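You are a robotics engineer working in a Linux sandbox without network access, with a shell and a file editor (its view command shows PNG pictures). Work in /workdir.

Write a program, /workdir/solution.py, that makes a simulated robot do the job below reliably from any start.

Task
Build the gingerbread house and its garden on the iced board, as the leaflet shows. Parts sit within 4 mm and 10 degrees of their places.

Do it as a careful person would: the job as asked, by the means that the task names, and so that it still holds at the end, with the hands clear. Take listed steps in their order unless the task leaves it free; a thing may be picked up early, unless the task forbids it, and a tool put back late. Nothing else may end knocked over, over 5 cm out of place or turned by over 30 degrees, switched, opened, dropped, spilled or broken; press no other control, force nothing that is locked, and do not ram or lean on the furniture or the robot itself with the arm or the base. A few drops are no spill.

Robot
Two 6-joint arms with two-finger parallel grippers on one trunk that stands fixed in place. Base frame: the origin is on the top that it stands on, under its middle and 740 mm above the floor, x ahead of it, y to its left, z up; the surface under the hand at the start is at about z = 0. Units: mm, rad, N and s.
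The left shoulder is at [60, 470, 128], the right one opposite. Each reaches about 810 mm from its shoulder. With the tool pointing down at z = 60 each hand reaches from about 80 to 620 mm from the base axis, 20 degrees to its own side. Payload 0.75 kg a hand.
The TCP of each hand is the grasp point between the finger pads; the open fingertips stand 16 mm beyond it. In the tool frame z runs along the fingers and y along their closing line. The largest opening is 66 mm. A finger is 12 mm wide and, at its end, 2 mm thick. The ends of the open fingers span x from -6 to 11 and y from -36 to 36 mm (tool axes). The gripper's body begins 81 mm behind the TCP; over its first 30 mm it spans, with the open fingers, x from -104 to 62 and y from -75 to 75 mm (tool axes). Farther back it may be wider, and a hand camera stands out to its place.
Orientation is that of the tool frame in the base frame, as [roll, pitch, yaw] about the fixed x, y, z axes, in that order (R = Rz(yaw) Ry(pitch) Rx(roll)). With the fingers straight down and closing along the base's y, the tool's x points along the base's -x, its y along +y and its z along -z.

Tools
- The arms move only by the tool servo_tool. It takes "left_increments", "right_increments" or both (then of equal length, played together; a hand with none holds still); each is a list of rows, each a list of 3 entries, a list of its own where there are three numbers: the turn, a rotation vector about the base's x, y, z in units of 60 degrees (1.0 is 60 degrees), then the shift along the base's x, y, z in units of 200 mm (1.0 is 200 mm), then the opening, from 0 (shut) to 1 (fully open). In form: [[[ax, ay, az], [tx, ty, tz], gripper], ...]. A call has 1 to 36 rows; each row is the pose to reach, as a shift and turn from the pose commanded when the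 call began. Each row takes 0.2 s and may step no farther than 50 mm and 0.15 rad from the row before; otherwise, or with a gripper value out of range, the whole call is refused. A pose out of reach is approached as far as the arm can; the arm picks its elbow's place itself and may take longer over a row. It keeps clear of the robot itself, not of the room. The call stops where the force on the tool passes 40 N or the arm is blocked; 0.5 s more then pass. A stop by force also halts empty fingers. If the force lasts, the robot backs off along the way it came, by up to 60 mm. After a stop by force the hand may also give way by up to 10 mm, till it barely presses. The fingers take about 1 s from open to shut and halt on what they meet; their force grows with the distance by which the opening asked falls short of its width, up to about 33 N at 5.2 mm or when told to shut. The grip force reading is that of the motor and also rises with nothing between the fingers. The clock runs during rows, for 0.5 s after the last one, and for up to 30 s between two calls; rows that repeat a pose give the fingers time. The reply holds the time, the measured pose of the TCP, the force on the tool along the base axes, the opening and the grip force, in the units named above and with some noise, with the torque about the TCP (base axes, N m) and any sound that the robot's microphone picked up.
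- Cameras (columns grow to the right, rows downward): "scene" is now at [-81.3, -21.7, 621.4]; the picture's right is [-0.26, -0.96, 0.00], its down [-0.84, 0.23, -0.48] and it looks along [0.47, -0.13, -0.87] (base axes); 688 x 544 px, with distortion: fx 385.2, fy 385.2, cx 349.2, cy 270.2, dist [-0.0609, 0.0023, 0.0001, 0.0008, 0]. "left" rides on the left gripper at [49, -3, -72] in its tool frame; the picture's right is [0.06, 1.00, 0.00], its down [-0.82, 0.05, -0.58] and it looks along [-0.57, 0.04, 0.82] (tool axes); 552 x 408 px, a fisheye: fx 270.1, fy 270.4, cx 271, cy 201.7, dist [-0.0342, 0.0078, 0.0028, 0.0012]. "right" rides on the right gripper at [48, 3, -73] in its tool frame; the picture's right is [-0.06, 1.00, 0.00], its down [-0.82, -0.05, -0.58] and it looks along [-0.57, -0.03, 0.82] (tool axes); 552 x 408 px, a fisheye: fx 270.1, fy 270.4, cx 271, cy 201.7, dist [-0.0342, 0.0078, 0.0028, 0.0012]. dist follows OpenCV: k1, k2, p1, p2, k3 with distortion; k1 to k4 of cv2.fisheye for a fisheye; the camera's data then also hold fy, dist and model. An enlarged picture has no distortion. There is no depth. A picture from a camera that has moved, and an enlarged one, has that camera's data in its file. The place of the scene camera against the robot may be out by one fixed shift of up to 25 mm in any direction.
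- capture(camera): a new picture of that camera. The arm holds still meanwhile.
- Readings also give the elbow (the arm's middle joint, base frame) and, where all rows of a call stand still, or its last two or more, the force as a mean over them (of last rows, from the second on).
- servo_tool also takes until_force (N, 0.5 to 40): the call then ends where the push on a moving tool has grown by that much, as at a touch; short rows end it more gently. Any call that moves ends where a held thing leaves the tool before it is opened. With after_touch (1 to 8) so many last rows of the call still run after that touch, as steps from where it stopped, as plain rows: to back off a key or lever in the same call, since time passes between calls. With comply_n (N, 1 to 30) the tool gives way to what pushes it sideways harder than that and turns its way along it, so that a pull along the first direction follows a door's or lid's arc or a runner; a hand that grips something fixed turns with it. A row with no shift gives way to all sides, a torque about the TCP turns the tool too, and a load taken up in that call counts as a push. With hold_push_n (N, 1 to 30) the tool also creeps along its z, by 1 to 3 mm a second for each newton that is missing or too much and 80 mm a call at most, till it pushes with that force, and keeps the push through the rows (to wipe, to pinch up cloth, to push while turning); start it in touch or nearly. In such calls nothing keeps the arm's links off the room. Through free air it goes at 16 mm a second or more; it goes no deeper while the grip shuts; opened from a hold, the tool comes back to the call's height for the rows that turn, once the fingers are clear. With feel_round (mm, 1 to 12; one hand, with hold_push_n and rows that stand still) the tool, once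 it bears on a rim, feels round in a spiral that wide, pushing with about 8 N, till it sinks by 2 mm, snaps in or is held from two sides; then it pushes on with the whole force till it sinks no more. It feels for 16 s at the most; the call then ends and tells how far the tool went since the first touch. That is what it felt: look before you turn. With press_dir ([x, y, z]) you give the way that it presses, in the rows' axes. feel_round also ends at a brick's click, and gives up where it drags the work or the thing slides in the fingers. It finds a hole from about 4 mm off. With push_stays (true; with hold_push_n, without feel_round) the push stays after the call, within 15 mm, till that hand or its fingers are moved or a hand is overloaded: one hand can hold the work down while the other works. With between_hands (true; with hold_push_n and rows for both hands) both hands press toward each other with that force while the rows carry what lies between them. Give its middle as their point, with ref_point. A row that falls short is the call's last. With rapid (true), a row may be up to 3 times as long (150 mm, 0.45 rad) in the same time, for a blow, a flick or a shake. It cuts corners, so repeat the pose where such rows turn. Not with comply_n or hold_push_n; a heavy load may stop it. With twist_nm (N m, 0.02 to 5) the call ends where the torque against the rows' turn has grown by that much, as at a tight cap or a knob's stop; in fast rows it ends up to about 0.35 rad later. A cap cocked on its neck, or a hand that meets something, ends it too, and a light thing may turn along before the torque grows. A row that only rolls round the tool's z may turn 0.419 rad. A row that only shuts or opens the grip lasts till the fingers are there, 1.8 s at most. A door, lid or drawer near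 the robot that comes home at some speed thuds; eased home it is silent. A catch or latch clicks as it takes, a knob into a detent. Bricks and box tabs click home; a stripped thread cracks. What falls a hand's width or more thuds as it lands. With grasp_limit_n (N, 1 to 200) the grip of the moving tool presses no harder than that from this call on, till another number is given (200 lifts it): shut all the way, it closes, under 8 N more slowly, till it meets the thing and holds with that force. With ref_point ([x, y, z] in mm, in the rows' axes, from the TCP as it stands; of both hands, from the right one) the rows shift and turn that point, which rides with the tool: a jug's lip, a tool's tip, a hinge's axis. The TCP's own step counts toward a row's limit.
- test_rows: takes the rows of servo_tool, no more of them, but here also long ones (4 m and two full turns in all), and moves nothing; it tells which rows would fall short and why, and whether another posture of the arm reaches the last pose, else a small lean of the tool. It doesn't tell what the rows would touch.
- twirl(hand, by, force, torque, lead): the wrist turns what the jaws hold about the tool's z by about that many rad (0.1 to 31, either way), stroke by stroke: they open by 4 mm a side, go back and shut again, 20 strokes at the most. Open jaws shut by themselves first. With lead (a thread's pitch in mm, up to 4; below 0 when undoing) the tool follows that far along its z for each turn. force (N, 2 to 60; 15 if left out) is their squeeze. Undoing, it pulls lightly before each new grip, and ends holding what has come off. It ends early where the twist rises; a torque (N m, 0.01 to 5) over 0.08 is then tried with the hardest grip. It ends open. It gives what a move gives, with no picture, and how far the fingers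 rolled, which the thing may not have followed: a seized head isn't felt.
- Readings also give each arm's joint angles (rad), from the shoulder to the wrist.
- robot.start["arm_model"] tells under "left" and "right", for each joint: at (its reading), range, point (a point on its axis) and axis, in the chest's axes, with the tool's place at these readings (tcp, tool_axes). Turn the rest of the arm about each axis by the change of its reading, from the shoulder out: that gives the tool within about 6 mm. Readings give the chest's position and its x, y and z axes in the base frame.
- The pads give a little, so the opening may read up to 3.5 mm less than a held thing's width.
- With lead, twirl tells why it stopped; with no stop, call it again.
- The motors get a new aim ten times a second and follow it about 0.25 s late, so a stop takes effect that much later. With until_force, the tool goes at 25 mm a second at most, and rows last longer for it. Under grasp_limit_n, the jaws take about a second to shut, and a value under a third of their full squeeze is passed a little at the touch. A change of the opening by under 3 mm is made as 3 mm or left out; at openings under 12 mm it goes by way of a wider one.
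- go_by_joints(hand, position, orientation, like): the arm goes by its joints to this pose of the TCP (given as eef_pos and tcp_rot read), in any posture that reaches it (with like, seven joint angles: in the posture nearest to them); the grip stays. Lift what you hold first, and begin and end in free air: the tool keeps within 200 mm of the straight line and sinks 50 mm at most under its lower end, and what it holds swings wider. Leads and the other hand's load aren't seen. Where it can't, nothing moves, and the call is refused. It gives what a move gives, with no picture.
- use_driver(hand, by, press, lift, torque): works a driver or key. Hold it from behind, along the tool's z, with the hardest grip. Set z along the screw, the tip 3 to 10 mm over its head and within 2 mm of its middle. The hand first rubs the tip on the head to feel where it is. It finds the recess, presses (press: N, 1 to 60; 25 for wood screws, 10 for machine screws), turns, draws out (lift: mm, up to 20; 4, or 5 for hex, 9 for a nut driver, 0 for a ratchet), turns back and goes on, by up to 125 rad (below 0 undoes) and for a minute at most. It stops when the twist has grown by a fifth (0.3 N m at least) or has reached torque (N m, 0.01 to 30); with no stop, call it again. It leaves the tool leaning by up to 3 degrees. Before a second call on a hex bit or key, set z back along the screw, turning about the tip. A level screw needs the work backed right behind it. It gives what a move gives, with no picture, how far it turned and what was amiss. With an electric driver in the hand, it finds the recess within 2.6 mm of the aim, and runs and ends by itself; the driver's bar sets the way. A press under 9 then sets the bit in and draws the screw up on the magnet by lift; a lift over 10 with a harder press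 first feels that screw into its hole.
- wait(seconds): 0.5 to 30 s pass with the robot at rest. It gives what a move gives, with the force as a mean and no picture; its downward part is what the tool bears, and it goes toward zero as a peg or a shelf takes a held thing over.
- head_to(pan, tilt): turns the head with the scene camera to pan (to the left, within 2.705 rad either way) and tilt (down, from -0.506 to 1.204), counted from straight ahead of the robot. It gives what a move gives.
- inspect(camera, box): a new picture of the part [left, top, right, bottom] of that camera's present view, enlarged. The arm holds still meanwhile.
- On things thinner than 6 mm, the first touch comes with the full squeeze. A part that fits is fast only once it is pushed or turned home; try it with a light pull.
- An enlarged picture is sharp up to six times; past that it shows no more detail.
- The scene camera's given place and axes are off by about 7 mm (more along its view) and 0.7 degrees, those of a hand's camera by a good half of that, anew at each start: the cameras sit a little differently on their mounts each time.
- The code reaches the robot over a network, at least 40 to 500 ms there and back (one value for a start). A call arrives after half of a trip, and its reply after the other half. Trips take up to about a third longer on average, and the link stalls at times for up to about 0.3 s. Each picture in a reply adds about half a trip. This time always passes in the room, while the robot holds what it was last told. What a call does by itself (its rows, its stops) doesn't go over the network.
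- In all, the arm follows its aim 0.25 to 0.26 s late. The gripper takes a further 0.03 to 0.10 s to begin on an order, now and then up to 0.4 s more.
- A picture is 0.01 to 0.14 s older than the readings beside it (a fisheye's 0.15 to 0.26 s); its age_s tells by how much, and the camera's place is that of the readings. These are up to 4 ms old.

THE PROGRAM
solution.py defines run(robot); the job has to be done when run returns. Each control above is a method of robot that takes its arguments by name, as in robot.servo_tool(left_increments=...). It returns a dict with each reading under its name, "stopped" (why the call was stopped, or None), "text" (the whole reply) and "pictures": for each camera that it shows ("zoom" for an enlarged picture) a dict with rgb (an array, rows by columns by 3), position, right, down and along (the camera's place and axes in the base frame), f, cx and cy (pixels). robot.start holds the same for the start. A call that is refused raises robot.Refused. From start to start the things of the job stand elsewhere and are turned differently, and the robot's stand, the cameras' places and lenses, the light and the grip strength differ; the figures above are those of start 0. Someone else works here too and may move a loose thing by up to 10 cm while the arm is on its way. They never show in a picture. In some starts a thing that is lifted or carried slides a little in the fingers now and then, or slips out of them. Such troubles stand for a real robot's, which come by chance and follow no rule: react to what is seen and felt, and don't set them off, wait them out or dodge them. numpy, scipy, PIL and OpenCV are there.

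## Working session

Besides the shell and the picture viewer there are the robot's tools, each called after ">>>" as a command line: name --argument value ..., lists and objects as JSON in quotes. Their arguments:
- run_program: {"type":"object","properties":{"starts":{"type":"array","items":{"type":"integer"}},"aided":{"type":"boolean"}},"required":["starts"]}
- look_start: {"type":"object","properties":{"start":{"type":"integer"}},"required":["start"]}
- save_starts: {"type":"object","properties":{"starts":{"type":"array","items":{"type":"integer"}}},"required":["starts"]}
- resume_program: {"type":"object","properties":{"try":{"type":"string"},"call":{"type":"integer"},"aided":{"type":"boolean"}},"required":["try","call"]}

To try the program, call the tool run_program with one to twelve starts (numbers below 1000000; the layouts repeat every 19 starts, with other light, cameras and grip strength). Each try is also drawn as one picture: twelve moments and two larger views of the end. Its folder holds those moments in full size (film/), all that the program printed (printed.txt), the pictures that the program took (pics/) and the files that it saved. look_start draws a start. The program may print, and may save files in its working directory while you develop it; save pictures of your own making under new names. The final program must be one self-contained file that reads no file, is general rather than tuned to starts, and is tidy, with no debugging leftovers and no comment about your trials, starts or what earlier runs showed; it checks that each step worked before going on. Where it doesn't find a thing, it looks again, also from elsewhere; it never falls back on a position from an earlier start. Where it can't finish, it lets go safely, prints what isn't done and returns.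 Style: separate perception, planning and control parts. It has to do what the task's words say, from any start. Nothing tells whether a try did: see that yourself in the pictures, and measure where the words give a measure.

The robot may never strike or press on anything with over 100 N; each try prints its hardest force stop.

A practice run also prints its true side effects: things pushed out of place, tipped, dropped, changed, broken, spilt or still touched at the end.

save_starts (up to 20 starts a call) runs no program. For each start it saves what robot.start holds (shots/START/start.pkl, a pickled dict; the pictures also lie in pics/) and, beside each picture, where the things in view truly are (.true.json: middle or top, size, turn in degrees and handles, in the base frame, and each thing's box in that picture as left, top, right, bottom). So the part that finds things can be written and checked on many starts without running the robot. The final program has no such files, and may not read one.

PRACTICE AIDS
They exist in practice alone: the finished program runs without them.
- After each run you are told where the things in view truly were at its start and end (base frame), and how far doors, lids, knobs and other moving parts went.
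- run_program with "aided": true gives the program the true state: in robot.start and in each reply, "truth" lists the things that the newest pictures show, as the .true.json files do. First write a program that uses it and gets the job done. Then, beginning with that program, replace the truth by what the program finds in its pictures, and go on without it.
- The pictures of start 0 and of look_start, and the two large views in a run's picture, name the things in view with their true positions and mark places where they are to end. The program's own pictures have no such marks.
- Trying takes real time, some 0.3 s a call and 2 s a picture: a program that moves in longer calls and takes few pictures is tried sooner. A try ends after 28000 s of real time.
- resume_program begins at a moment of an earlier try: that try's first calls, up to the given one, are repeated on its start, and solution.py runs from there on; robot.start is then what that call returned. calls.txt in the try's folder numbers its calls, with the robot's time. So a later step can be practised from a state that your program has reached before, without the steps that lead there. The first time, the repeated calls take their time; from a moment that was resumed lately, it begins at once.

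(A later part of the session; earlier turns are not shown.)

```bash
cd /workdir; cat src/40_planning.py
```

```text
# ======================================================================================================================
# Planning: where the parts belong, how they can be held, and how the arms get there
# ======================================================================================================================

Seat = namedtuple("Seat", "label name pose aside")
Grasps = namedtuple("Grasps", "poses widths lifts costs")
Plan = namedtuple("Plan", "cost arm grasp goal kind taker taking", defaults=[None] * 6)

PAD = np.array([3.0, 0.0, 13.0])
FULL_OPENING, FINGER_GAP = 66.0, 4.7


def leaflet_seats():
    """The parts' places on the board in the leaflet's order. aside leads clear of a neighbour or a hook on the way."""
    layout = board_layout()
    top, house = layout["top"], layout["house"]
    slope, eave, ridge = 40.1 * DEG, (64.2, 0, 50.6), 101.0

    def seat(label, name, x, y, pose=np.eye(4), aside=(0, 0, 0)):
        return Seat(f"{label} {name}".strip(), name, shift(x, y, top) @ pose, np.array(aside))

    def pair(name, x, y, pose=np.eye(4), aside=(0, 0, 0)):
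        return [seat(label, name, side * x, y, turn(z=(1 - side) * np.pi / 2) @ pose, np.multiply(aside, (side, 1, 1)))
                for label, side in zip(("left", "right"), SIDES)]

    x, y, pitch = layout["path"]
    return [seat("", "window gable", 0, house + layout["gable"], aside=(0, 5, 0)),
            *pair("wall", layout["wall"], house - 0.8, turn(z=np.pi / 2), (0, -3.6, 0)),
            seat("", "door gable", 0, house - layout["gable"], aside=(0, -8, 0)),
            *pair("roof", 0, house, shift(*eave) @ turn(y=slope) @ shift(x=-41), apply(turn(y=slope), (-4.4, 0, 0))),
            seat("", "chimney", 0, house, shift(z=ridge)),
            *pair("tree", *layout["tree"]),
            seat("", "snowman", *layout["snowman"]), seat("", "man", *layout["man"]),
            *(place for row, colour in enumerate(("red", "yellow", "green"))
              for place in pair(f"{colour} gumdrop", x, y - row * pitch)),
            *pair("fence", *layout["fence"])]


def symmetries(name):
    count = 24 if is_round(name) else 2
    return np.array([turn(z=2 * np.pi * index / count) for index in range(count)])


def is_low(name):
    return name == "fence" or name.endswith("gumdrop")


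def squeeze(name):
    """A grip that holds a part without harm: sweets dent, and a roof is held by its sweet."""
    return 11 if name in BISCUITS or name == "chimney" else 6


def release_height(name):
    """How far over its place a part is let go. A roof needs more, or the fingertips would bear on its plate."""
    return 2.2 if name == "roof" else 0.6


def way_out(pose):
    """The direction in which the fingers come to a part in this pose and leave it."""
    return pose[:3, 2] if pose[2, 2] > 0.7 else UP


def gripper_cloud():
    """Points on the gripper, the side to which each moves as it opens, and the clearance that each needs."""
    sections = np.array([(16, -1.8, 8.1, 0, 1.7), (-45, -24.1, 20.1, 6.1, 28.6), (-81, -30, 30, 6.1, 30)])
    points = []
    for z in (16, 12, 7, 1, -6, -14, -23, -33, -45, -57, -69):
        left, right, inner, outer = (np.interp(-z, -sections[:, 0], sizes) for sizes in sections[:, 1:].T)
        corners = [(left, inner), (right, inner), (left, outer), ((left + right) / 2, outer), (right, outer)]
        points += [(x, side * y, z, side) for x, y in corners for side in SIDES]
    for sizes in hand_boxes():
        steps = [np.linspace(*ends, int(np.ptp(ends) / spacing) + 2) for ends, spacing in zip(sizes, (22, 22, 60))]
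        points += [(*point, 0) for point in itertools.product(*steps)
                   if point[2] == sizes[2][1] or (point[0] in sizes[0] and point[1] in sizes[1])]
    points = np.array(points, np.float32)
    return points[:, :3], points[:, 3:] * np.float32([0, 0.5, 0]), np.minimum(2 + 0.05 * (16 - points[:, 2]), 10)


CLOUD, CLOUD_SIDES, CLOUD_NEEDS = gripper_cloud()


def gripper_points(tools, openings):
    tools = tools.astype(np.float32)
    points = CLOUD + CLOUD_SIDES * np.float32(openings)[..., None, None]
    return points @ np.swapaxes(tools[..., :3, :3], -1, -2) + tools[..., None, :3, 3]


def pinch_spots(name):
    """Where a part can be pinched: a frame whose y is the closing line, the width there, and a cost."""
    gable = [(0, 82), (18, 68), (38, 52)]
    faces = {"wall": [(0, 33), (0, 44), (22, 45)], "tree": [(0, 56), (0, 40), (6, 39), (11, 20)], "window gable": gable,
             "man": [(0, 53), (0, 37), (15, 41), (9, 10)], "fence": [(0, 16.5), (8, 23), (24, 23)], "door gable": gable}
    across = turn(z=np.pi / 2)
    spots = [(shift(x, 0, z), THICKNESS, 0.015 * abs(x) + 0.1 * rank)
             for rank, spot in enumerate(faces.get(name, [])) for x, z in {spot, (-spot[0], spot[1])}]
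    if name == "fence":
        spots += [(shift(z=21) @ across, 57.0, 1.2)]
    if name == "chimney":
        spots += [(shift(z=28), 23.8, 0), (shift(z=28) @ across, 33.6, 0.1)]
    height, width = {"roof": (9.8, 18), "snowman": (14, 25)}.get(name, (9, 17.8))
    return spots or [(shift(z=height) @ turn(z=yaw), width, 0) for yaw in np.arange(12) * np.pi / 12]


def edge_spots(name):
    """Where a biscuit that lies flat can be taken by two edges: a frame whose y is the closing line, and the width."""
    spots = {"wall": [(0, 29.8, 90, 59.6), (18, 29.8, 90, 59.6)], "fence": [(0, 10, 0, 57.8), (8, 18.4, 90, 36.9)],
             "tree": [(0, 34.3, 0, 39.4), (0, 6.5, 0, 24)], "man": [(0, 41, 0, 49), (0, 57, 0, 23)],
             "door gable": [(0, 77, 90, 53.5), (31.5, 24, 0, 36.8)], "window gable": [(64.5, 46.7, 90, 15.5)]}
    return [(shift(x, 0, z) @ turn(y=angle * DEG) @ turn(z=np.pi / 2), width)
            for offset, z, angle, width in spots.get(name, []) for x in {offset, -offset}]


def tools_at(spot, tilts):
    return [spot @ turn(y=tilt * DEG) @ TOOL_DOWN @ turn(z=flip) @ shift(*-PAD)
            for tilt in tilts for flip in (0, np.pi)]


def pinches(name):
    """The grasps of a part that stands, with the fingertips clear of the icing at its foot."""
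    tilts = range(-84, 85, 12) if is_round(name) or name == "roof" else range(-120, 121, 10)
    lifts = np.arange(30, 150, 5)
    for spot, width, cost in pinch_spots(name):
        for pose in tools_at(spot, tilts):
            if name not in BISCUITS:
                lowest = 6.8 if name == "roof" else 6.2
                pose = shift(z=max(lowest - gripper_points(pose, width)[:10, 2].min(), 0)) @ pose
            shut = gripper_points(pose, 0)[:80] + lifts[:, None, None] * UP
            is_clear = SHAPES[name].clearance(shut.reshape(-1, 3)).reshape(len(lifts), -1).min(1) > 5
            yield pose, width, lifts[is_clear.argmax()], cost


def edge_grips(name):
    """The grasps of a biscuit that lies flat, with the fingertips just clear of what it lies on."""
    for spot, width in edge_spots(name):
        for pose in tools_at(spot, (-110, -90, -70, 70, 90, 110)):
            way = np.sign(pose[1, 2])
            yield shift(y=way * (1.9 - (way * gripper_points(pose, width)[:10, 1]).max())) @ pose, width, 30, 3


@functools.cache
def grasps_of(name):
    """The tool's poses in a part's axes at which the open gripper is clear of the part."""
    found = [(pose, width, *rest) for pose, width, *rest in (*pinches(name), *edge_grips(name))
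             if (SHAPES[name].clearance(gripper_points(pose, width + 2 * FINGER_GAP)) > 0.5 * CLOUD_NEEDS).all()]
    return Grasps(*map(np.array, zip(*found)))


def board_handles(forward):
    """For each push on the board: the hands that may give it and their poses. Also the way to go before they touch.

    Forward, one hand stands open inside the last gable's icing. Back, one stands behind each far corner.
    """
    if forward:
        places, opening, lead = {("left", "right"): (0, 72, board_layout()["top"] + 3)}, 50, 5
        ways = itertools.product(range(-40, 11, 5), [0], (-90, 90))
    else:
        places, opening, lead = {("left",): (-110, 134, 5), ("right",): (110, 134, 5)}, 4, -16
        ways = itertools.product((-20, -10, 0), range(-30, 31, 10), range(0, 360, 15))
    poses = np.array([turn(pitch * DEG, roll * DEG) @ turn(z=yaw * DEG) @ TOOL_DOWN @ shift(-3, 0, -16)
                      for pitch, roll, yaw in ways])
    same = np.ones(len(poses))
    return {sides: Grasps(shift(*place) @ poses, (opening - 2 * FINGER_GAP) * same, 30 * same, 0 * same)
            for sides, place in places.items()}, lead


@functools.cache
def skin(name):
    """Points all over a part, some 8 mm apart."""
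    shape = SHAPES[name]
    axes = [np.linspace(low, high, int((high - low) / 8) + 2) for low, high in zip(shape.low, shape.high)]
    points = np.stack(np.meshgrid(*axes), -1).reshape(-1, 3)
    return points[shape.clearance(points) < 4]


def some(grasps, chosen):
    return Grasps(*(values[chosen] for values in grasps))


def cheapest(grasps, most=None):
    """The possible ones of the grasps, by rising cost."""
    return some(grasps, np.argsort(grasps.costs)[:np.isfinite(grasps.costs).sum()][:most])


class Heights:
    """The height of what stands at each cell of the work area, and the greatest heights within growing radii."""

    CELL, RADII, FAR = 1.5, np.array([1, 2, 3, 4, 6, 8, 11, 14]), 21.0
    SIZE = (np.ptp(WORK_AREA, axis=0) / CELL).astype(int)
    PLACES = WORK_AREA[0] + CELL * (np.moveaxis(np.indices(SIZE), 0, -1) + 0.5)

    def __init__(self, clutter, bodies):
        top = clutter.copy()
        for body in bodies:
            low, high = self.cells(body.points.min(0)), self.cells(body.points.max(0)) + 1
            window = slice(low[0], high[0]), slice(low[1], high[1])
            eye = np.r_[body.centre[:2], 1e5]
            rays = unit(np.c_[self.PLACES[window].reshape(-1, 2) - eye[:2], np.full(top[window].size, -eye[2])])
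            depths = body.shape.cast(apply(inverse(body.world), eye), rays @ body.world[:3, :3], False)[0]
            top[window] = np.maximum(top[window], (eye[2] + depths * rays[:, 2]).reshape(top[window].shape))
        discs = (cv2.getStructuringElement(cv2.MORPH_ELLIPSE, (2 * radius + 1,) * 2) for radius in self.RADII)
        self.levels = np.stack([cv2.dilate(top, disc) for disc in discs], -1)
        self.gaps = np.float32([-np.inf, *self.CELL * self.RADII[:-1]])

    @classmethod
    def of_clutter(cls, novelty, columns):
        """The heights of unknown things. Whatever seems very tall is a leaflet, which leans back from its foot."""
        heights = novelty.clutter(cls.PLACES.reshape(-1, 2)).reshape(cls.SIZE)
        for column in columns:
            heights[np.linalg.norm(cls.PLACES - column.centre[:2], axis=2) < column.shape.high[0] + 25] = 0
        tall = ~widen(~widen(heights > 200, 14), 14)
        heights[widen(tall, 14) & (heights > 15)] = 15
        return np.where(tall, 45 + 2.1 * cls.CELL * tall.cumsum(0), heights).astype(np.float32)

    def cells(self, points):
        return np.clip((points[..., :2] - WORK_AREA[0]) / self.CELL, 0, self.SIZE - 1).astype(int)

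    def is_bare(self, points, level):
        """Whether nothing stands within the radius of that level of the points."""
        cells = self.cells(points)
        return self.levels[cells[..., 0], cells[..., 1], level] < 1

    def clearance(self, points):
        cells = self.cells(points)
        above = points[..., 2:] - self.levels[cells[..., 0], cells[..., 1]]
        return np.minimum(np.maximum(above, self.gaps).min(-1), self.FAR)


class Planner:
    """Chooses grasps, goals and paths among the things of one height map. A cost of inf means that it can't be done."""

    DETOUR, BRUSH, CROSSING = 2.0, 8.0, 20.0

    def __init__(self, heights, arms):
        self.heights, self.arms = heights, arms

    def clearances(self, arm, joints, openings, cargo=np.zeros((0, 3))):
        """The clearances of the gripper's points, and the least of those of the forearm and of what is carried."""
        _, elbow, wrist, tool = arm.linkage.links(joints + arm.model.bend(joints))
        tool = arm.model.foot @ tool
        forearm = apply(arm.model.foot, np.linspace(wrist, elbow, 12, axis=-2)[..., :9, :]) - 32 * UP
        cargo = cargo @ np.swapaxes(tool[..., :3, :3], -1, -2) + tool[..., None, :3, 3]
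        return (self.heights.clearance(gripper_points(tool, openings)),
                self.heights.clearance(np.concatenate([forearm, cargo], -2)).min(-1))

    def leeway(self, arm, joints, openings, give=0):
        """The clearance of gripper and forearm as a multiple of what they need, up to 2."""
        hand, forearm = self.clearances(arm, joints, openings)
        return np.minimum(np.minimum(((hand + give) / CLOUD_NEEDS).min(-1), forearm / 10), 2)

    def route(self, arm, start, goal, opening, cargo):
        """The legs of a way between two sets of joint angles: up, across and down. None if there is no such way."""
        def clearance(joints):
            hand, rest = self.clearances(arm, joints, opening, cargo)
            return np.minimum(hand.min(-1), rest)

        ends = []
        for end in (start, goal):
            column = arm.linkage.raised(end, np.arange(0.0, 261, 20))
            leeway = self.leeway(arm, column, opening)
            ends.append(column[np.cumprod(leeway >= 0.7 * min(leeway[0], 1), dtype=bool)])
        best, needed = (8, None), self.CROSSING
        for up, down in sorted(itertools.product(*(range(len(column)) for column in ends)), key=sum):
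            steps = int(np.abs(ends[0][up] - ends[1][down]).max() / 0.025) + 2
            across = np.linspace(ends[0][up], ends[1][down], steps)
            if clearance(across[::4]).min() > best[0] and (least := clearance(across).min()) > best[0]:
                best = least, [ends[0][:up + 1], across[-1:], ends[1][down::-1]]
            if best[0] >= needed:
                break
        return best[1]

    def costs(self, arm, poses, grasps, give=0):
        """For each pose of a part and each grasp, the cost of holding it there and of coming and going."""
        tools = poses[:, None] @ grasps.poses
        lifted = tools.copy()
        lifted[..., :3, 3] += np.reshape([way_out(pose) for pose in poses], (-1, 1, 3)) * grasps.lifts[:, None]
        joints, lifted = arm.model.joints(tools), arm.model.joints(lifted)
        room = np.minimum(arm.linkage.room(joints), arm.linkage.room(lifted))
        tilts = np.arccos(np.clip(-tools[..., 2, 2], -1, 1))
        costs = np.full(room.shape, np.inf)
        reached = np.argwhere((room > 0.02) & (tilts < 80 * DEG) & (np.abs(joints - lifted).max(-1) < 0.6))
        for first in range(0, len(reached), 1000):
            chosen = tuple(reached[first:first + 1000].T)
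            leeway = self.leeway(arm, joints[chosen], grasps.widths[chosen[1]] + 2 * FINGER_GAP, give)
            costs[chosen] = np.where(leeway > 0.7, (2 - leeway) ** 2, np.inf)
        return costs + 0.5 * tilts ** 2 + np.maximum(1 - room / 0.15, 0) ** 2 + arm.aversion(joints)

    def vantage(self, arm, target, tilts=(0.2, 0.6)):
        """The joint angles from which the hand's camera sees the target and the arm's model has the most to learn."""
        sight, tools = inverse(arm.tool.world) @ arm.eye.frame.world, []
        for tilt, heading, yaw, distance in itertools.product(tilts, range(6), np.arange(12) / 2, (270, 340)):
            attitude = turn(z=heading) @ turn(y=tilt) @ turn(z=yaw) @ TOOL_DOWN @ turn(*to_twist(sight)[3:])
            tools.append(shift(*target) @ attitude @ shift(z=-distance) @ inverse(sight))
        tools, best = np.array(tools), (-np.inf, None)
        joints = arm.model.joints(tools[tools[:, 2, 3] > (150 if arm.model.sightings else 195)])
        joints = joints[arm.linkage.room(joints) > 0.12]
        for posture in joints[self.leeway(arm, joints, FULL_OPENING) >= 2]:
            gain = np.linalg.slogdet(arm.model.doubt(posture))[1] if arm.model.sightings else 0
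            best = max(best, (gain - 0.4 * np.abs(posture - arm.joints).max(), posture), key=lambda entry: entry[0])
        return best[1]

    def display(self, arm, eye):
        """The joint angles with which the cargo is shown to a camera, as nearly as can be along the closing line."""
        poses = self.meeting_poses(arm.cargo.name)
        tools = poses @ inverse(arm.cargo.pose)
        sight = np.einsum("ni,nij->nj", unit(tools[:, :3, 3] - eye.frame.world[:3, 3]), tools[:, :3, :3])
        costs = self.costs(arm, poses, arm.held)[:, 0] + 3 * (np.maximum(sight[:, 2], 0.5) - np.abs(sight[:, 1]))
        return arm.model.joints(tools[costs.argmin()]) if np.isfinite(costs.min()) else arm.home

    def holds(self, part):
        """For each arm, the grasps with the cost of taking the part by them. At need a fingertip may brush a thing."""
        grasps, pose = grasps_of(part.name), part.world[None]
        return {arm: grasps._replace(costs=grasps.costs + np.minimum(
            self.costs(arm, pose, grasps)[0], self.costs(arm, pose, grasps, give=3.5)[0] + self.BRUSH))
            for arm in self.arms}

    def direct(self, holds, goals, kind):
        """The cheapest way to carry a part straight to one of the goals."""
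        best = Plan(np.inf)
        for arm, grasps in holds.items():
            grasps = cheapest(grasps)
            totals = grasps.costs + self.costs(arm, goals, grasps)
            if totals.min(initial=np.inf) < best.cost:
                pose, grasp = np.unravel_index(totals.argmin(), totals.shape)
                best = Plan(totals.min(), arm, some(grasps, grasp), goals[pose], kind)
        return best

    def plan(self, name, holds, goal):
        """The cheapest way to the goal: straight there, or by way of the top or the other hand, twice if need be."""
        goals, grasps = goal @ symmetries(name), grasps_of(name)
        best = self.direct(holds, goals, "seat")
        if best.cost < self.DETOUR + 0.5:
            return best
        takings = {arm: grasps._replace(costs=grasps.costs + self.costs(arm, goals[:2], grasps).min(0))
                   for arm in self.arms}
        best = min(best, *self.detours(name, holds, takings), key=lambda plan: plan.cost)
        if best.arm or name not in BISCUITS:
            return best
        for arm, last in zip(self.arms[::-1], [cheapest(options, 30) for options in takings.values()]):
            onward = (crowding(last, grasps).T + last.costs).min(1, initial=np.inf)
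            takings[arm] = grasps._replace(costs=grasps.costs + onward + self.DETOUR)
        return min(self.detours(name, holds, takings), key=lambda plan: plan.cost)

    def rescue(self, part, holds):
        """The way to bring a fallen part, as it lies, to a place where there is more room round it."""
        plan = self.direct(holds, self.free_poses(part.name, shift(*-part.world[:3, 3]) @ part.world), "top")
        return plan._replace(cost=plan.cost + 3 * self.BRUSH)

    def detours(self, name, holds, takings):
        """For each pair of arms, the cheapest change of grasp: in the air for a biscuit, and else on the top."""
        in_air = name in BISCUITS
        poses, plans = self.meeting_poses(name) if in_air else self.free_poses(name), [Plan(np.inf)]
        for arm, taker in itertools.product(holds, takings):
            first, second = cheapest(holds[arm], 100), cheapest(takings[taker], 100)
            if len(poses) and len(first.poses) and len(second.poses) and not (in_air and arm is taker):
                totals = ((first.costs + self.costs(arm, poses, first))[:, :, None] + self.DETOUR
                          + (second.costs + self.costs(taker, poses, second))[:, None])
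                totals += crowding(first, second) if in_air else 0
                pose, grasp, taking = np.unravel_index(totals.argmin(), totals.shape)
                plans.append(Plan(totals.min(), arm, some(first, grasp), poses[pose], "hand" if in_air else "top",
                                  taker, some(second, taking)))
        return plans

    @staticmethod
    def meeting_poses(name):
        return np.array([shift(x, y, 220) @ turn(z=yaw) @ turn(x=lean) @ shift(*-SHAPES[name].centre)
                         for x, y in ((300, 0), (370, 0)) for yaw in np.arange(12) * np.pi / 6
                         for lean in (0, -0.8, 0.8)])

    def free_poses(self, name, attitude=np.eye(4)):
        """Poses in which a part would rest well clear of other things, between the arms."""
        places = pixel_grid(np.arange(110, 520, 30), np.arange(-390, 391, 30)).reshape(-1, 2)
        disc = pixel_grid(*[np.linspace(-1, 1, 9)] * 2).reshape(-1, 2)
        disc = (SHAPES[name].radius - 3) * disc[np.linalg.norm(disc, axis=1) <= 1]
        places = places[self.heights.is_bare(places[:, None] + disc, -2).all(1)]
        places = places[np.argsort(np.linalg.norm((places - (240, 0)) * (0.6, 1), axis=1))[:24]]
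        return np.array([shift(*place) @ turn(z=yaw) @ grounded(name, attitude)
                         for place in places for yaw in np.arange(12) * np.pi / 6]).reshape(-1, 4, 4)


def crowding(grasps, takings):
    """For each pair of grasps on one part, the cost of the two grippers' nearness."""
    costs = np.zeros((len(grasps.poses), len(takings.poses)))
    points = gripper_points(takings.poses, takings.widths + 2 * FINGER_GAP)
    for row, (pose, width) in enumerate(zip(grasps.poses, grasps.widths)):
        local = apply(inverse(pose), points).reshape(-1, 3)
        gaps = [SHAPES["hand"].clearance(local)] + [
            SHAPES[f"finger {side}"].clearance(local - (0, side * width / 2, 0)) for side in SIDES]
        leeway = (np.min(gaps, axis=0).reshape(points.shape[:2]) / (CLOUD_NEEDS + 3)).min(1)
        costs[row] = np.where(leeway > 1, np.maximum(2 - leeway, 0) ** 2, np.inf)
    return costs
```

```bash
cd /workdir; cat src/10_shapes.py
```

```text
# ======================================================================================================================
# Shapes of the things. Each stands on its origin, with x along its width, y to its back and z up.
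# ======================================================================================================================

WHITE, BLUE, BROWN, WOOD, RED, YELLOW, GREEN, BLACK, CRIMSON, MARBLE = range(10)
THICKNESS = 6.8
SIDES = (-1, 1)


def box(xs, ys, zs, colour):
    return np.array(list(itertools.product(xs, ys, zs)), float), colour


def rounded_box(xs, ys, zs, radius, colour):
    middle = np.mean([xs, ys, zs], axis=1)
    half = np.maximum(np.ptp([xs, ys, zs], axis=1) / 2 - radius, 0.01)
    corner = unit(np.array([[2, 0, 0], [0, 2, 0], [0, 0, 2], [1, 1, 0], [1, 0, 1], [0, 1, 1], [1, 1, 1]], float))
    signs = np.array(list(itertools.product(SIDES, repeat=3)))
    return (middle + signs[:, None] * (half + radius * corner)).reshape(-1, 3), colour


def turned(profile, colour):
    """A solid of revolution from (radius, z) pairs."""
    angles = np.arange(20) * np.pi / 10
    return np.array([(r * np.cos(a), r * np.sin(a), z) for r, z in profile for a in angles]), colour


def slab(outline, colour, ys):
    return np.array([(x, y, z) for x, z in outline for y in ys], float), colour


def mirror(outline):
    return [(-x, z) for x, z in outline]


def biscuit(middles=(), pairs=()):
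    """An upright biscuit from the right halves of convex outlines on its middle line and from paired outlines."""
    outlines = [half + mirror(half) for half in middles] + list(pairs) + [mirror(outline) for outline in pairs]
    return [slab(outline, BROWN, np.multiply(SIDES, THICKNESS / 2)) for outline in outlines]


def stroke(start, end, width):
    start, end = np.array(start, float), np.array(end, float)
    across = unit(end - start)[::-1] * (-width / 2, width / 2)
    return [start + across, end + across, end - across, start - across]


def icing(outlines, colour=WHITE):
    """Icing on both faces of an upright biscuit, mirrored where it lies beside the middle line."""
    outlines = [*outlines, *(mirror(outline) for outline in outlines if min(x for x, _ in outline) > -3)]
    return [slab(outline, colour, side * (THICKNESS / 2 + np.array([0, 0.55])))
            for outline in outlines for side in SIDES]


def square(x, z, size):
    return [(x + i * size / 2, z + j * size / 2) for i, j in itertools.product(SIDES, SIDES)]


def ring(x, y, z, radius, tube):
    angles, section = np.arange(17) * np.pi / 8, np.arange(8) * np.pi / 4
    radii = radius + tube * np.cos(section)
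    loops = [np.c_[x + radii * np.cos(a), y + radii * np.sin(a), z + tube * np.sin(section)] for a in angles]
    return [(np.r_[a, b], WHITE) for a, b in zip(loops, loops[1:])]


def board_layout():
    """The middles of the seats on the board."""
    return dict(top=13.3, house=50.0, wall=43.5, gable=43.5, tree=(101.0, 50.0), man=(-88.0, -42.0),
                fence=(88.0, -94.0), snowman=(88.0, -42.0), path=(26.0, -26.0, 33.0))


def board_solids():
    seats = board_layout()
    top, house, wall, gable = (seats[name] for name in ("top", "house", "wall", "gable"))
    width, beside = 6.3, 7.2

    def bead(x, y, length, lengthwise):
        half = np.array([length, width])[::1 if lengthwise else -1] / 2
        return rounded_box((x - half[0], x + half[0]), (y - half[1], y + half[1]), (top - 0.7, top + 8.7), 2.5, WHITE)

    def socket(x, y, length):
        return [solid for side in SIDES for solid in (bead(x, y + side * beside, length, True),
                                                      bead(x + side * (length / 2 + 2.9), y, 16.4, False))]

    beads = socket(*seats["man"], 38.5)
    rings = ring(*seats["snowman"], top + 2.2, 16.2, 2.5)
    for side in SIDES:
        beads += socket(side * seats["tree"][0], seats["tree"][1], 26.5)
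        beads += socket(side * seats["fence"][0], seats["fence"][1], 60.4)
        for end in SIDES:
            beads += [bead(side * 33.6, house + end * (gable + beside), 37.0, True),
                      bead(side * 25.6, house + end * (gable - beside), 21.0, True),
                      bead(side * 54.2, house + end * gable, 11.8, False),
                      bead(side * wall + end * beside, house, 59.9, False)]
        x, y, pitch = seats["path"]
        for row in range(3):
            rings += ring(side * x, y - row * pitch, top + 2.2, 12.7, 2.6)
    glaze = box(np.multiply(SIDES, 129.0), np.multiply(SIDES, 112.0), (top - 1, top), BLUE)
    return [rounded_box((-132, 132), (-115, 115), (0.7, top - 0.8), 1.4, CRIMSON), glaze, *beads], rings


def gable_solids(door):
    apex, foot, shoulder, eave, notch = (0, 103.8), (49.9, 0), (49.9, 34.4), (67.7, 43.8), (64.5, 49.4)
    hook = [eave, (73.8, 51.0), (69.3, 54.3), notch]
    lines = [stroke((0, 96.8), (57.6, 48.2), 1.5)]
    if not door:
        return (biscuit([[foot, shoulder], [shoulder, eave, notch, apex]], [hook]),
                icing(lines + [square(20.1, 32.1, 19.8)]))
    half, spring = 13.1, 38.6
    arch = [(np.cos(a), np.sin(a)) for a in np.arange(4) * np.pi / 6]
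    inner = [(half * c, spring + half * s) for c, s in arch]
    piping = [((half + 3.4) * c, spring + (half + 2.3) * s) for c, s in arch]
    slope = [(x, apex[1] + (notch[1] - apex[1]) * x / notch[0]) for x, _ in inner]
    pairs = [hook, [(half, 0), foot, shoulder, inner[0]], [inner[0], shoulder, eave, notch, slope[0]]]
    pairs += [inner[k:k + 2] + slope[k:k + 2] for k in range(3)]
    lines += [stroke(a, b, 1.8) for a, b in zip([(piping[0][0], 10.9)] + piping, piping)]
    return biscuit(pairs=pairs), icing(lines + [square(0, 72.5, 17.6)])


def wall_solids():
    half = 38.3
    return biscuit([[(half, 0), (half, 59.6)]]), icing([square(17.0, 30.3, 19.6)])


def tree_solids():
    trunk, low, middle, high = 12.0, 14.3, 34.3, 54.4
    tiers = [[(trunk, 0), (trunk, low)], [(24.6, low), (10.7, middle)], [(19.7, middle), (8.8, high)],
             [(13.7, high), (0, 79.6)]]
    garlands = [((0, 18.1), (18.0, 21.1)), ((0, 26.2), (10.9, 29.1)), ((0, 38.2), (13.9, 41.1)),
                ((0, 46.2), (7.9, 49.1)), ((0, 58.2), (8.9, 61.1))]
    return biscuit(tiers), icing([stroke(a, b, 1.3) for a, b in garlands], GREEN)


def man_solids():
    waist, chest, arm, reach, head = (11.0, 27.5), 47.7, 41.0, 19.0, 57.0
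    quarter = [(np.cos(a), np.sin(a)) for a in np.arange(-3, 4) * np.pi / 6]
    middles = [[(0, 17.0), waist, (waist[0], chest)], [(reach + 5.5 * c, arm + 5.2 * s) for c, s in quarter],
               [(11.5 * c, head + 11.6 * s) for c, s in quarter]]
    leg = [(3.1, 0), (17.9, 0), waist, (0, 18.3)]
    return biscuit(middles, [leg]), icing([stroke((19.1, arm - 3.9), (19.0, arm + 4.0), 1.9)])


def fence_solids():
    half, rail, shoulder, top, pitch, width = 28.9, 18.9, 31.6, 36.9, 16.0, 4.9
    xs = (pitch / 2, pitch * 3 / 2)
    pickets = [[(x - width, rail), (x + width, rail), (x + width, shoulder), (x, top), (x - width, shoulder)]
               for x in xs]
    lines = [stroke((x, 11.9), (x, 31.9), 1.9) for x in xs] + [stroke((0, 16.0), (27.0, 16.0), 1.6)]
    return biscuit([[(half, 0), (half, rail)]], pickets), icing(lines)


def roof_solids():
    thick = 5.4
    knob = turned([(8.9, thick), (9.0, 15.6), (8.6, 17.1), (5.0, 20.0)], RED)
    lattice, pitch, across, along = [], 22.0, 31.0, 55.1
    for side, row in itertools.product(SIDES, range(-3, 4)):
        xs = max(-across, -along - row * pitch), min(across, along - row * pitch)
        line = stroke(*[(side * x, x + row * pitch) for x in xs], 1.7)
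        lattice.append((np.array([(x, y, thick + z) for x, y in line for z in (0, 0.8)]), WHITE))
    return [box(np.multiply(SIDES, 40.9), np.multiply(SIDES, 58.9), (0, thick), BROWN), knob], lattice


def chimney_solids():
    half, deep, notch, top = 15.7, 10.9, 11.3, 34.5
    leg = [(half, 0), (half, top), (0, top), (0, notch)]
    cap = rounded_box(np.multiply(SIDES, 16.8), np.multiply(SIDES, 11.9), (top, 40.0), 2, WHITE)
    return [slab(leg, BROWN, (-deep, deep)), slab(mirror(leg), BROWN, (-deep, deep)), cap], []


def snowman_solids():
    neck, brim = 21.0, 36.0
    return [turned([(10.0, 0), (12.5, 3.1), (12.5, 15.4), (9.0, neck)], WHITE),
            turned([(10.2, neck), (10.4, 24.1)], RED), turned([(9.1, neck), (10.5, brim)], WHITE),
            turned([(10.4, brim), (10.5, 38.4)], BLACK), turned([(6.2, brim), (6.5, 47.2)], BLACK)], []


def gumdrop_solids(colour):
    return [turned([(8.9, 0), (8.6, 9.4), (7.9, 11.7), (6.5, 14.9), (3.0, 16.6)], colour)], []


def rack_layout():
    """The height of a rack's grooves, and their spacing."""
    return 9.2, 42.0


def rack_solids(grooves):
    floor, pitch = rack_layout()
    xs = np.multiply(SIDES, 54.7 if grooves == 4 else 33.8)
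    ys = (np.arange(grooves) - (grooves - 1) / 2) * pitch
    base = box(xs, (ys[0] - 13.7, ys[-1] + 13.3), (0, floor), WOOD)
    return [base] + [box(xs, (y + side * 4.9, y + side * 12.1), (floor, 19.0), WOOD) for y in ys for side in SIDES], []


def finger_solids(side):
    """A finger in the tool's axes, with its pad on the plane y = 0."""
    sections = [(16, -1.8, 8.1, 0, 1.7), (-45, -24.1, 20.1, 6.1, 28.6)]
    return [(np.array([(x, side * y, z) for z, *sizes in sections for x in sizes[:2] for y in sizes[2:]]), BLACK)], []


def hand_boxes():
    """The gripper behind its fingers, in the tool's axes: rail, wrist, and the two cameras."""
    return [((-30, 30), (-75, 75), (-105, -81)), ((-36, 36), (-38, 38), (-235, -105)),
            ((-104, -30), (-22, 22), (-135, -81)), ((30, 62), (-20, 20), (-100, -66))]


def hand_solids():
    knuckles = (-30, 30), (-42, 42), (-81, -45)
    return [box(*sizes, BLACK) for sizes in [knuckles, *hand_boxes()]], []


def column_solids(radius, height):
    return [turned([(radius, 0), (radius, height)], BLACK)], []


SHAPES = {name: Shape(*solids) for name, solids in {
    "board": board_solids(), "house rack": rack_solids(4), "garden rack": rack_solids(5),
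    "window gable": gable_solids(False), "door gable": gable_solids(True), "wall": wall_solids(),
    "tree": tree_solids(), "man": man_solids(), "fence": fence_solids(), "roof": roof_solids(),
    "chimney": chimney_solids(), "snowman": snowman_solids(), "red gumdrop": gumdrop_solids(RED),
    "yellow gumdrop": gumdrop_solids(YELLOW), "green gumdrop": gumdrop_solids(GREEN),
    "finger -1": finger_solids(-1), "finger 1": finger_solids(1), "hand": hand_solids(),
    "pedestal": column_solids(115, 175), "mast": column_solids(45, 600)}.items()}
```

```bash
cd /workdir; cat src/35_search.py
```

```text
# ======================================================================================================================
# Perception: searching pictures for things
# ======================================================================================================================

WORK_AREA = np.array([[-40.0, -690.0], [740.0, 690.0]])
RACK_LOADS = {"house rack": ("wall", "wall", "door gable", "window gable"),
              "garden rack": ("fence", "fence", "man", "tree", "tree")}
BISCUITS = {name for names in RACK_LOADS.values() for name in names}
LOOSE_PARTS = ("roof", "roof", "chimney", "snowman", *("red gumdrop", "yellow gumdrop", "green gumdrop") * 2)


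class Thing(Frame):
    """A named shape. It is lost while its pose isn't known.

    showing is how well it last agreed with the scene camera's picture, source is the pose that it was taken from,
    and haunts are the places where it was lost since it was last gripped.
    """

    def __init__(self, name, pose=np.eye(4), parent=None, lost=False):
        super().__init__(pose, None, SHAPES[name], parent)
        self.name, self.lost, self.showing, self.source, self.haunts = name, lost, None, None, []

    @property
    def centre(self):
        return apply(self.world, self.shape.centre)

    @property
    def points(self):
        return apply(self.world, self.shape.points)

    def remoteness(self, place):
        """How far a place is from the nearest haunt, as a share of how far a falling thing gets."""
        return min((np.linalg.norm((place - haunt)[:2]) / 120 for haunt in self.haunts), default=0)

    def doubt_place(self, shifts, turns):
        """Set the doubt from standard deviations along and about the world's axes, at the thing's centre."""
        carry = carry_twist(shift(*-self.centre) @ self.world)
        self.doubt = carry @ spread(shifts, turns) @ carry.T

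    def doubt_rest(self, size):
        """Set the doubt of a thing at rest whose place is unsure by about this many mm and degrees."""
        upright = self.world[2, 2] > 0.98
        if upright and self.name in BISCUITS:
            self.doubt = spread((size, size, 0.3), (size, 0.3, size))
        elif upright and self.parent is None:
            self.doubt_place((size, size, 0.2), (0.1, 0.1, size))
        else:
            self.doubt_place((size, size, size / 2), size)


def surroundings(points, margin):
    """The corners of a box round the points that is wider by the margin."""
    return box(*zip(points.min(0) - (margin, margin, 0), points.max(0) + (margin, margin, margin / 2)), WHITE)[0]


def is_round(name):
    return name == "snowman" or name.endswith("gumdrop")


def grounded(name, attitude):
    """The pose of a thing in this attitude on the top, with its centre over the origin."""
    shape = SHAPES[name]
    return shift(*-apply(attitude, shape.centre)[:2], -apply(attitude, shape.points)[:, 2].min().round()) @ attitude


def attitudes(name, fallen):
    """The way up in which a thing stands or, some 30 degrees apart, all the ways up in which it may have fallen."""
    return [turn(x=tilt) @ turn(z=spin) for tilt in np.arange(7 if fallen else 1) * np.pi / 6
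            for spin in np.linspace(0, np.pi, 1 if is_round(name) else max(round(6 * np.sin(tilt)), 1), False)]


def resting_poses(name, attitude, step):
    """The different poses of a thing in an attitude over the origin, with its yaw in steps."""
    span = 2 * np.pi
    if abs(attitude[2, 2]) > 0.999 and name not in ("board", *RACK_LOADS):
        span = step if is_round(name) else np.pi
    return [turn(z=yaw) @ grounded(name, attitude) for yaw in np.arange(0, span - step / 2, step)]


def pixel_grid(xs, ys):
    return np.stack(np.meshgrid(xs, ys), -1).astype(float)


def widen(mask, pixels):
    disc = cv2.getStructuringElement(cv2.MORPH_ELLIPSE, (2 * pixels + 1,) * 2)
    return cv2.dilate(mask.astype(np.uint8), disc) > 0


def in_work_area(places, margin=0):
    return ((places[..., :2] > WORK_AREA[0] + margin) & (places[..., :2] < WORK_AREA[1] - margin)).all(-1)


def known_colours(view, bodies):
    """The colour that the known things give to each pixel, worked out on every other one."""
    grid = pixel_grid(*(np.arange(0.5, size + 0.5, 2) for size in view.size))
    colours = first_hits(view, grid.reshape(-1, 2), bodies)[1].reshape(grid.shape[:2])
    return colours.repeat(2, 0).repeat(2, 1)[:view.size[1], :view.size[0]]


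def lightness(view):
    """How much brighter each pixel is than the bare top would be there, as a logarithm."""
    grid, light = pixel_grid(*(np.arange(size) for size in view.size)), view.looks[..., 3]
    across, down = np.moveaxis(grid / view.size - 0.5, -1, 0)
    terms = np.stack([np.ones_like(down), across, down, across ** 2, across * down, down ** 2], -1)
    pale = view.likeness(MARBLE) > 0.9
    top = pale & in_work_area(view.on_level(grid, 0), 60)
    top = top if top.mean() > 0.1 else pale | (pale.mean() < 0.1)
    level = np.median(light[top])
    for slack in (0.4, 0.25, 0.15):
        sure = top & (np.abs(light - level) < slack)
        known = terms[sure][::7]
        level = terms @ np.linalg.solve(known.T @ known + np.diag([1e-3] + [5] * 5), known.T @ light[sure][::7])
    return (light - level).astype(np.float32)


def agreement(view, thing, bodies):
    """How well the view's colours agree, from 0 to 1, where a thing should show; None if too little of it would."""
    pixels = view.project(thing.points)[0]
    pixels = pixel_grid(*np.linspace(pixels.min(0), pixels.max(0), 24).T).reshape(-1, 2)
    depths, colours = first_hits(view, pixels, [thing])
    coloured = (colours != MARBLE) & (colours != WHITE)
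    shows = coloured & view.holds(pixels) & (depths <= first_hits(view, pixels, bodies)[0])
    if shows.sum() <= 0.3 * coloured.sum():
        return None
    seen, drawn = pick_up(view.looks, pixels[shows, None])[:, 0, :3], LOOKS[colours[shows]]
    return 2 * (seen * drawn).sum() / (seen ** 2 + drawn ** 2).sum()


Match = namedtuple("Match", "score place pose")


def merit(match):
    """A match's score, with a little added for being the right way up."""
    return match.score + 0.02 * match.pose[2, 2]


def best_first(matches):
    return sorted(matches, key=merit, reverse=True)


class Novelty:
    """What a view shows beyond the known things, as looks in which the bare top is zero and white is below it."""

    LOOKS = LOOKS.copy()
    LOOKS[[WHITE, BLUE], 2] = -0.3, -0.17

    def __init__(self, view, bodies):
        self.view, self.bodies, known = view, bodies, known_colours(view, bodies)
        near_known, light = widen(known != MARBLE, 3), lightness(view)
        self.looks = view.looks[..., :3].copy()
        self.looks[..., 2] -= np.clip(1.3 * light - 0.08, 0, 0.3) * view.likeness(WHITE) * ~near_known
        busy = cv2.morphologyEx(light, cv2.MORPH_GRADIENT, np.ones((5, 5))) > 0.3
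        odd = ~widen(~busy, 1) | (np.linalg.norm(self.looks, axis=2) > 0.17)
        self.cluttered = ~widen(~widen(~widen(~(odd & ~near_known), 1), 4), 3)
        for colour in np.unique(known[known != MARBLE]):
            near, look = widen(known == colour, 3), self.LOOKS[colour]
            share = np.clip(self.looks[near] @ look / (look @ look), 0, 1.45)
            misses = np.linalg.norm(self.looks[near] - share[:, None] * look, axis=1)
            self.looks[near] *= (misses > 0.1 + 0.15 * share * np.linalg.norm(look))[:, None]

    def seeds(self, thing, fallen):
        """Places in the work area, not hemmed in by clutter, where the thing's colours gather at about its size.

        The likeliest come first. A fallen thing that shows against a known one is taken to lie on something low.
        """
        shape = thing.shape
        blobs = np.max([np.maximum(1 - np.linalg.norm(self.looks - look, axis=2) / np.linalg.norm(look), 0)
                        for look in self.LOOKS[np.unique(shape.colours[:shape.bulk])]], axis=0)
        middle = self.view.on_level(self.view.size / 2, 0)
        size = min(0.45 * shape.radius * self.view.f / self.view.project(middle)[1], 50)
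        peaks = cv2.GaussianBlur(blobs, (0, 0), 0.7 * size) - 0.7 * cv2.GaussianBlur(blobs, (0, 0), 2 * size)
        rows, columns = np.nonzero((peaks == cv2.dilate(peaks, np.ones((2 * int(size) + 3,) * 2))) & (peaks > 0.02))
        pixels = np.c_[columns, rows]
        floors = 14.0 * fallen * np.isfinite(first_hits(self.view, pixels, self.bodies)[0])
        places = np.c_[self.view.on_level(pixels, floors[:, None] + (8 if fallen else shape.centre[2]))[:, :2], floors]
        likelihoods = peaks[rows, columns] / [1 + fallen * thing.remoteness(place) ** 2 for place in places]
        angles = np.arange(16) * np.pi / 8
        ring = (shape.radius + 22) * np.c_[np.cos(angles), np.sin(angles), 0 * angles]
        return [place for place in places[np.argsort(-likelihoods)] if in_work_area(place, 30)
                and (shape.radius > 75 or self.is_cluttered(place * (1, 1, 0) + ring).mean() < 0.6)]

    def match(self, group, place, poses):
        """Of the given poses of the group's first thing, shifted to near a place, the best one."""
        view, thing, half, reach = self.view, group[0], 24, 11
        thing.pose, eye = shift(*place) @ poses[0], view.camera.world[:3, 3]
        points = np.concatenate([body.points for body in group])
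        centre = np.r_[place[:2], (place[2] + points[:, 2].max()) / 2]
        middle, depth = view.project(centre)
        cell = 1.2 * np.linalg.norm(points - centre, axis=1).max() * view.f / depth / half
        grid = middle + cell * pixel_grid(*[np.arange(-half - reach, half + reach + 1)] * 2)
        blur = np.hypot(1.2 / cell, 0.8)
        depths = first_hits(view, grid.reshape(-1, 2), self.bodies)[0].reshape(grid.shape[:2])
        low = eye[2] + depths * view.rays(grid)[..., 2] < place[2] + 10
        shows = ((depths > np.linalg.norm(centre - eye)) | low) & view.holds(grid, 0)
        patch = cv2.GaussianBlur(pick_up(self.looks, grid) * shows[..., None], (0, 0), 0.8)
        shows = shows.astype(np.float32).clip(0.3, 1)
        power, pixels = (patch ** 2).sum(2), grid[reach:-reach, reach:-reach].reshape(-1, 2)
        best = Match(0, place, poses[0])
        for pose in poses:
            thing.pose = shift(*place) @ pose
            colours = first_hits(view, pixels, group)[1].reshape(2 * half + 1, -1)
            drawn = cv2.GaussianBlur(self.LOOKS[colours], (0, 0), blur)
            window = widen(colours != MARBLE, 3 + int(blur)).astype(np.float32)
            shared, seen, sought = (cv2.matchTemplate(image, template, cv2.TM_CCORR) for image, template in
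                                    ((patch, drawn), (power, window), (shows, (drawn ** 2).sum(2))))
            scores = 2 * shared / (seen + sought + 1e-3)
            if scores.max() > best.score:
                offset = cell * (np.array(np.unravel_index(scores.argmax(), scores.shape)[::-1]) - reach)
                best = Match(scores.max(), place + view.on_level(middle + offset, centre[2]) - centre, pose)
        return best

    def candidates(self, group, fallen):
        """Likely places of the group's first thing, the best first."""
        thing, radius, places = group[0], group[0].shape.radius, []
        poses = [resting_poses(thing.name, attitude, (30 if fallen else 20) * DEG)
                 for attitude in attitudes(thing.name, fallen)]
        seeds = self.seeds(thing, fallen)[:4 if fallen else max(600 // len(poses[0]), 20) if radius < 40 else 8]
        matches = [self.match(group, place, some) for place in seeds for some in poses]
        for match in sorted(matches, key=lambda match: 0.15 * fallen * thing.remoteness(match.place) - match.score):
            if match.score > 0.5 and all(np.linalg.norm(match.place - other) > radius / 2 for other in places):
                places.append(match.place)
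        return places

    def close_matches(self, group, place, fallen):
        """The few best poses of the group's first thing near a place, each turned in ever finer steps to suit."""
        name, matches = group[0].name, []
        ways = list(itertools.product(*[(0, *SIDES) if fallen else [0]] * 2, (0, *SIDES)))
        for match in best_first(self.match(group, place, resting_poses(name, attitude, (24 if fallen else 15) * DEG))
                                for attitude in attitudes(name, fallen))[:6]:
            for step in (12, 8, 5, 3)[not fallen:]:
                poses = [grounded(name, turn(*np.multiply(way, step * DEG)) @ match.pose) for way in ways]
                match = self.match(group, match.place, poses)
            matches.append(match)
        return best_first(matches)[:4]

    def is_cluttered(self, points):
        columns, rows = np.clip(self.view.project(points)[0].round(), 0, self.view.size - 1).astype(int).T
        return self.cluttered[rows, columns]

    def clutter(self, places):
        """For places on the top, the greatest height that something unknown standing there could have."""
        heights, rising = np.zeros(len(places), np.float32), np.arange(len(places))
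        for height in np.arange(0, 400, 5):
            rising = rising[self.is_cluttered(np.c_[places[rising], np.full(len(rising), height)])]
            heights[rising] = height + 5
        return heights


def verdict(fit, things, view=None):
    """True if the fit found the things' outlines, False if it didn't, and None if too little of them should show."""
    met, sought = np.sum([fit.support(thing, view) for thing in things], axis=0)
    return None if sought < 20 else bool(met > 0.42 * sought)


class Scene:
    """The things of the job and where they are. The world's axes are the robot's, as the scene camera gives them."""

    def __init__(self):
        self.board = Thing("board", lost=True)
        self.things, self.grippers = [self.board], []
        floor, pitch = rack_layout()
        for name, load in RACK_LOADS.items():
            rack = Thing(name, lost=True)
            self.things += [rack] + [Thing(part, shift(0, (index - (len(load) - 1) / 2) * pitch, floor), rack, True)
                                     for index, part in enumerate(load)]
        self.things += [Thing(name, lost=True) for name in LOOSE_PARTS]

    @property
    def known(self):
        return [thing for thing in self.things if not thing.lost]

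    @property
    def bodies(self):
        return self.known + self.grippers

    def group(self, thing):
        """The thing and all that stands on it."""
        return [thing] + [other for other in self.things if other is not thing and other.rides_on(thing)]

    def members(self, thing):
        return [member for member in self.group(thing) if not member.lost]

    def suspect(self, place, radius):
        """Have the biscuits on the board near a place looked at closely in the next review."""
        for thing in self.members(self.board):
            if thing.name in BISCUITS and np.linalg.norm(thing.centre - place) < thing.shape.radius + radius:
                thing.showing = np.inf

    def lose(self, thing):
        thing.attach(None)
        thing.haunts.insert(0, thing.centre * (1, 1, 0))
        for member in self.group(thing):
            member.lost, member.showing = True, None

    def confirm(self, eye, thing):
        """Look closely at a known thing and correct its pose. It is lost if it should show there and doesn't."""
        targets = [thing] if thing is self.board else self.members(thing)
        slotted = thing.name in BISCUITS and thing.parent is not None
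        view = eye.view(surroundings(np.concatenate([target.points for target in targets]), 15 + 15 * slotted))
        thing.doubt_rest(0.7 if thing.parent is self.board else 2.5)
        fit = Fit([thing], [(view, targets)], self.bodies)
        if slotted:
            fit.seek(thing.world @ shift(z=2) @ turn(z=np.pi / 2), (3, 9, 0, 0, 7, 0), (0, -19, 19))
        else:
            fit.seek(shift(*thing.centre), (9, 9, 0, 0, 0, 10))
        seen = verdict(fit, targets)
        LOG("confirm", thing.name, seen, fit.departure() / np.repeat([1, DEG], 3), fit=fit)
        if not seen:
            fit.undo()
        if seen is False and (thing.parent is not self.board or (agreement(view, thing, self.bodies) or 1) < 0.7):
            self.lose(thing)

    def examine(self, eye, thing, place, fallen):
        """Look closely at a place. If the lost thing is there, it is found."""
        group, bodies = self.group(thing), self.bodies
        thing.pose, reach = shift(*place), thing.shape.radius + 20
        top = max(member.points[:, 2].max() for member in group)
        view = eye.view(box(*(middle + np.multiply(SIDES, reach) for middle in place[:2]), (0, top), WHITE)[0])
        novelty, loose, fits = Novelty(view, bodies), fallen or not eye.settled, []
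        LOG("shot", self, thing, place, view, fallen)
        matches = novelty.close_matches(group, place, fallen)
        for match, quarter in itertools.product(matches, range(4 if thing is self.board else 1)):
            thing.pose = shift(*match.place) @ match.pose @ turn(z=quarter * np.pi / 2)
            thing.doubt_place((8, 8, 15 if loose else 0.2), 8 if loose else (0.1, 0.1, 8))
            fit = Fit([thing], [(view, group)], bodies + group).scan(shift(*thing.centre), (12, 12, 0, 0, 0, 6))
            fit.refine((24, 16) * fallen + (12, 8, 5, 3))
            met, sought = np.sum([fit.support(member) for member in group], axis=0)
            fits.append((met / max(sought, 1), merit(match), thing.pose, verdict(fit, group), fit))
        share, score, thing.pose, seen, fit = max(fits, key=lambda entry: entry[0] + entry[1])
        LOG("examine", thing.name, place.round(), round(score, 2), round(share, 2), fit=fit)
        if seen and share > 0.6 and score + share > 1.52:
            for member in group:
                member.lost = False
        return not thing.lost

    def search(self, eye, things, fallen=False, view=None):
        """Look for those of the things that are lost in a camera's whole view. No biscuit stands by itself."""
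        view = view or eye.view()
        for name in dict.fromkeys(thing.name for thing in things):
            lost = [thing for thing in things if thing.name == name and thing.lost]
            if lost and (fallen or name not in BISCUITS):
                places = Novelty(view, self.bodies).candidates(self.group(lost[0]), fallen)
                for place in places[:len(lost) + 3 - fallen]:
                    if lost and self.examine(eye, lost[0], place, fallen):
                        lost.pop(0)

    def review(self, eye, view):
        """Check that the known things are still where they were, and search for those that are lost."""
        for thing in self.known:
            held = thing.parent is not None and thing.parent not in self.things
            share = None if thing.lost or held else agreement(view, thing, self.bodies)
            if share is not None and share < (0.65 if thing.showing is None else thing.showing - 0.05):
                LOG("agreement", thing.name, share, thing.showing)
                self.confirm(eye, thing)
            thing.showing = share
        self.search(eye, [thing for thing in self.things if thing.parent is None], view=view)

    def level(self, eye):
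        """Correct the scene camera's pose so that the board, as that camera found it, lies flat on the top."""
        flat = shift(*self.board.pose[:2, 3]) @ turn(z=yaw_of(self.board.pose))
        eye.frame.pose, self.board.pose = flat @ inverse(self.board.pose) @ eye.frame.pose, flat
        eye.settled = True
```

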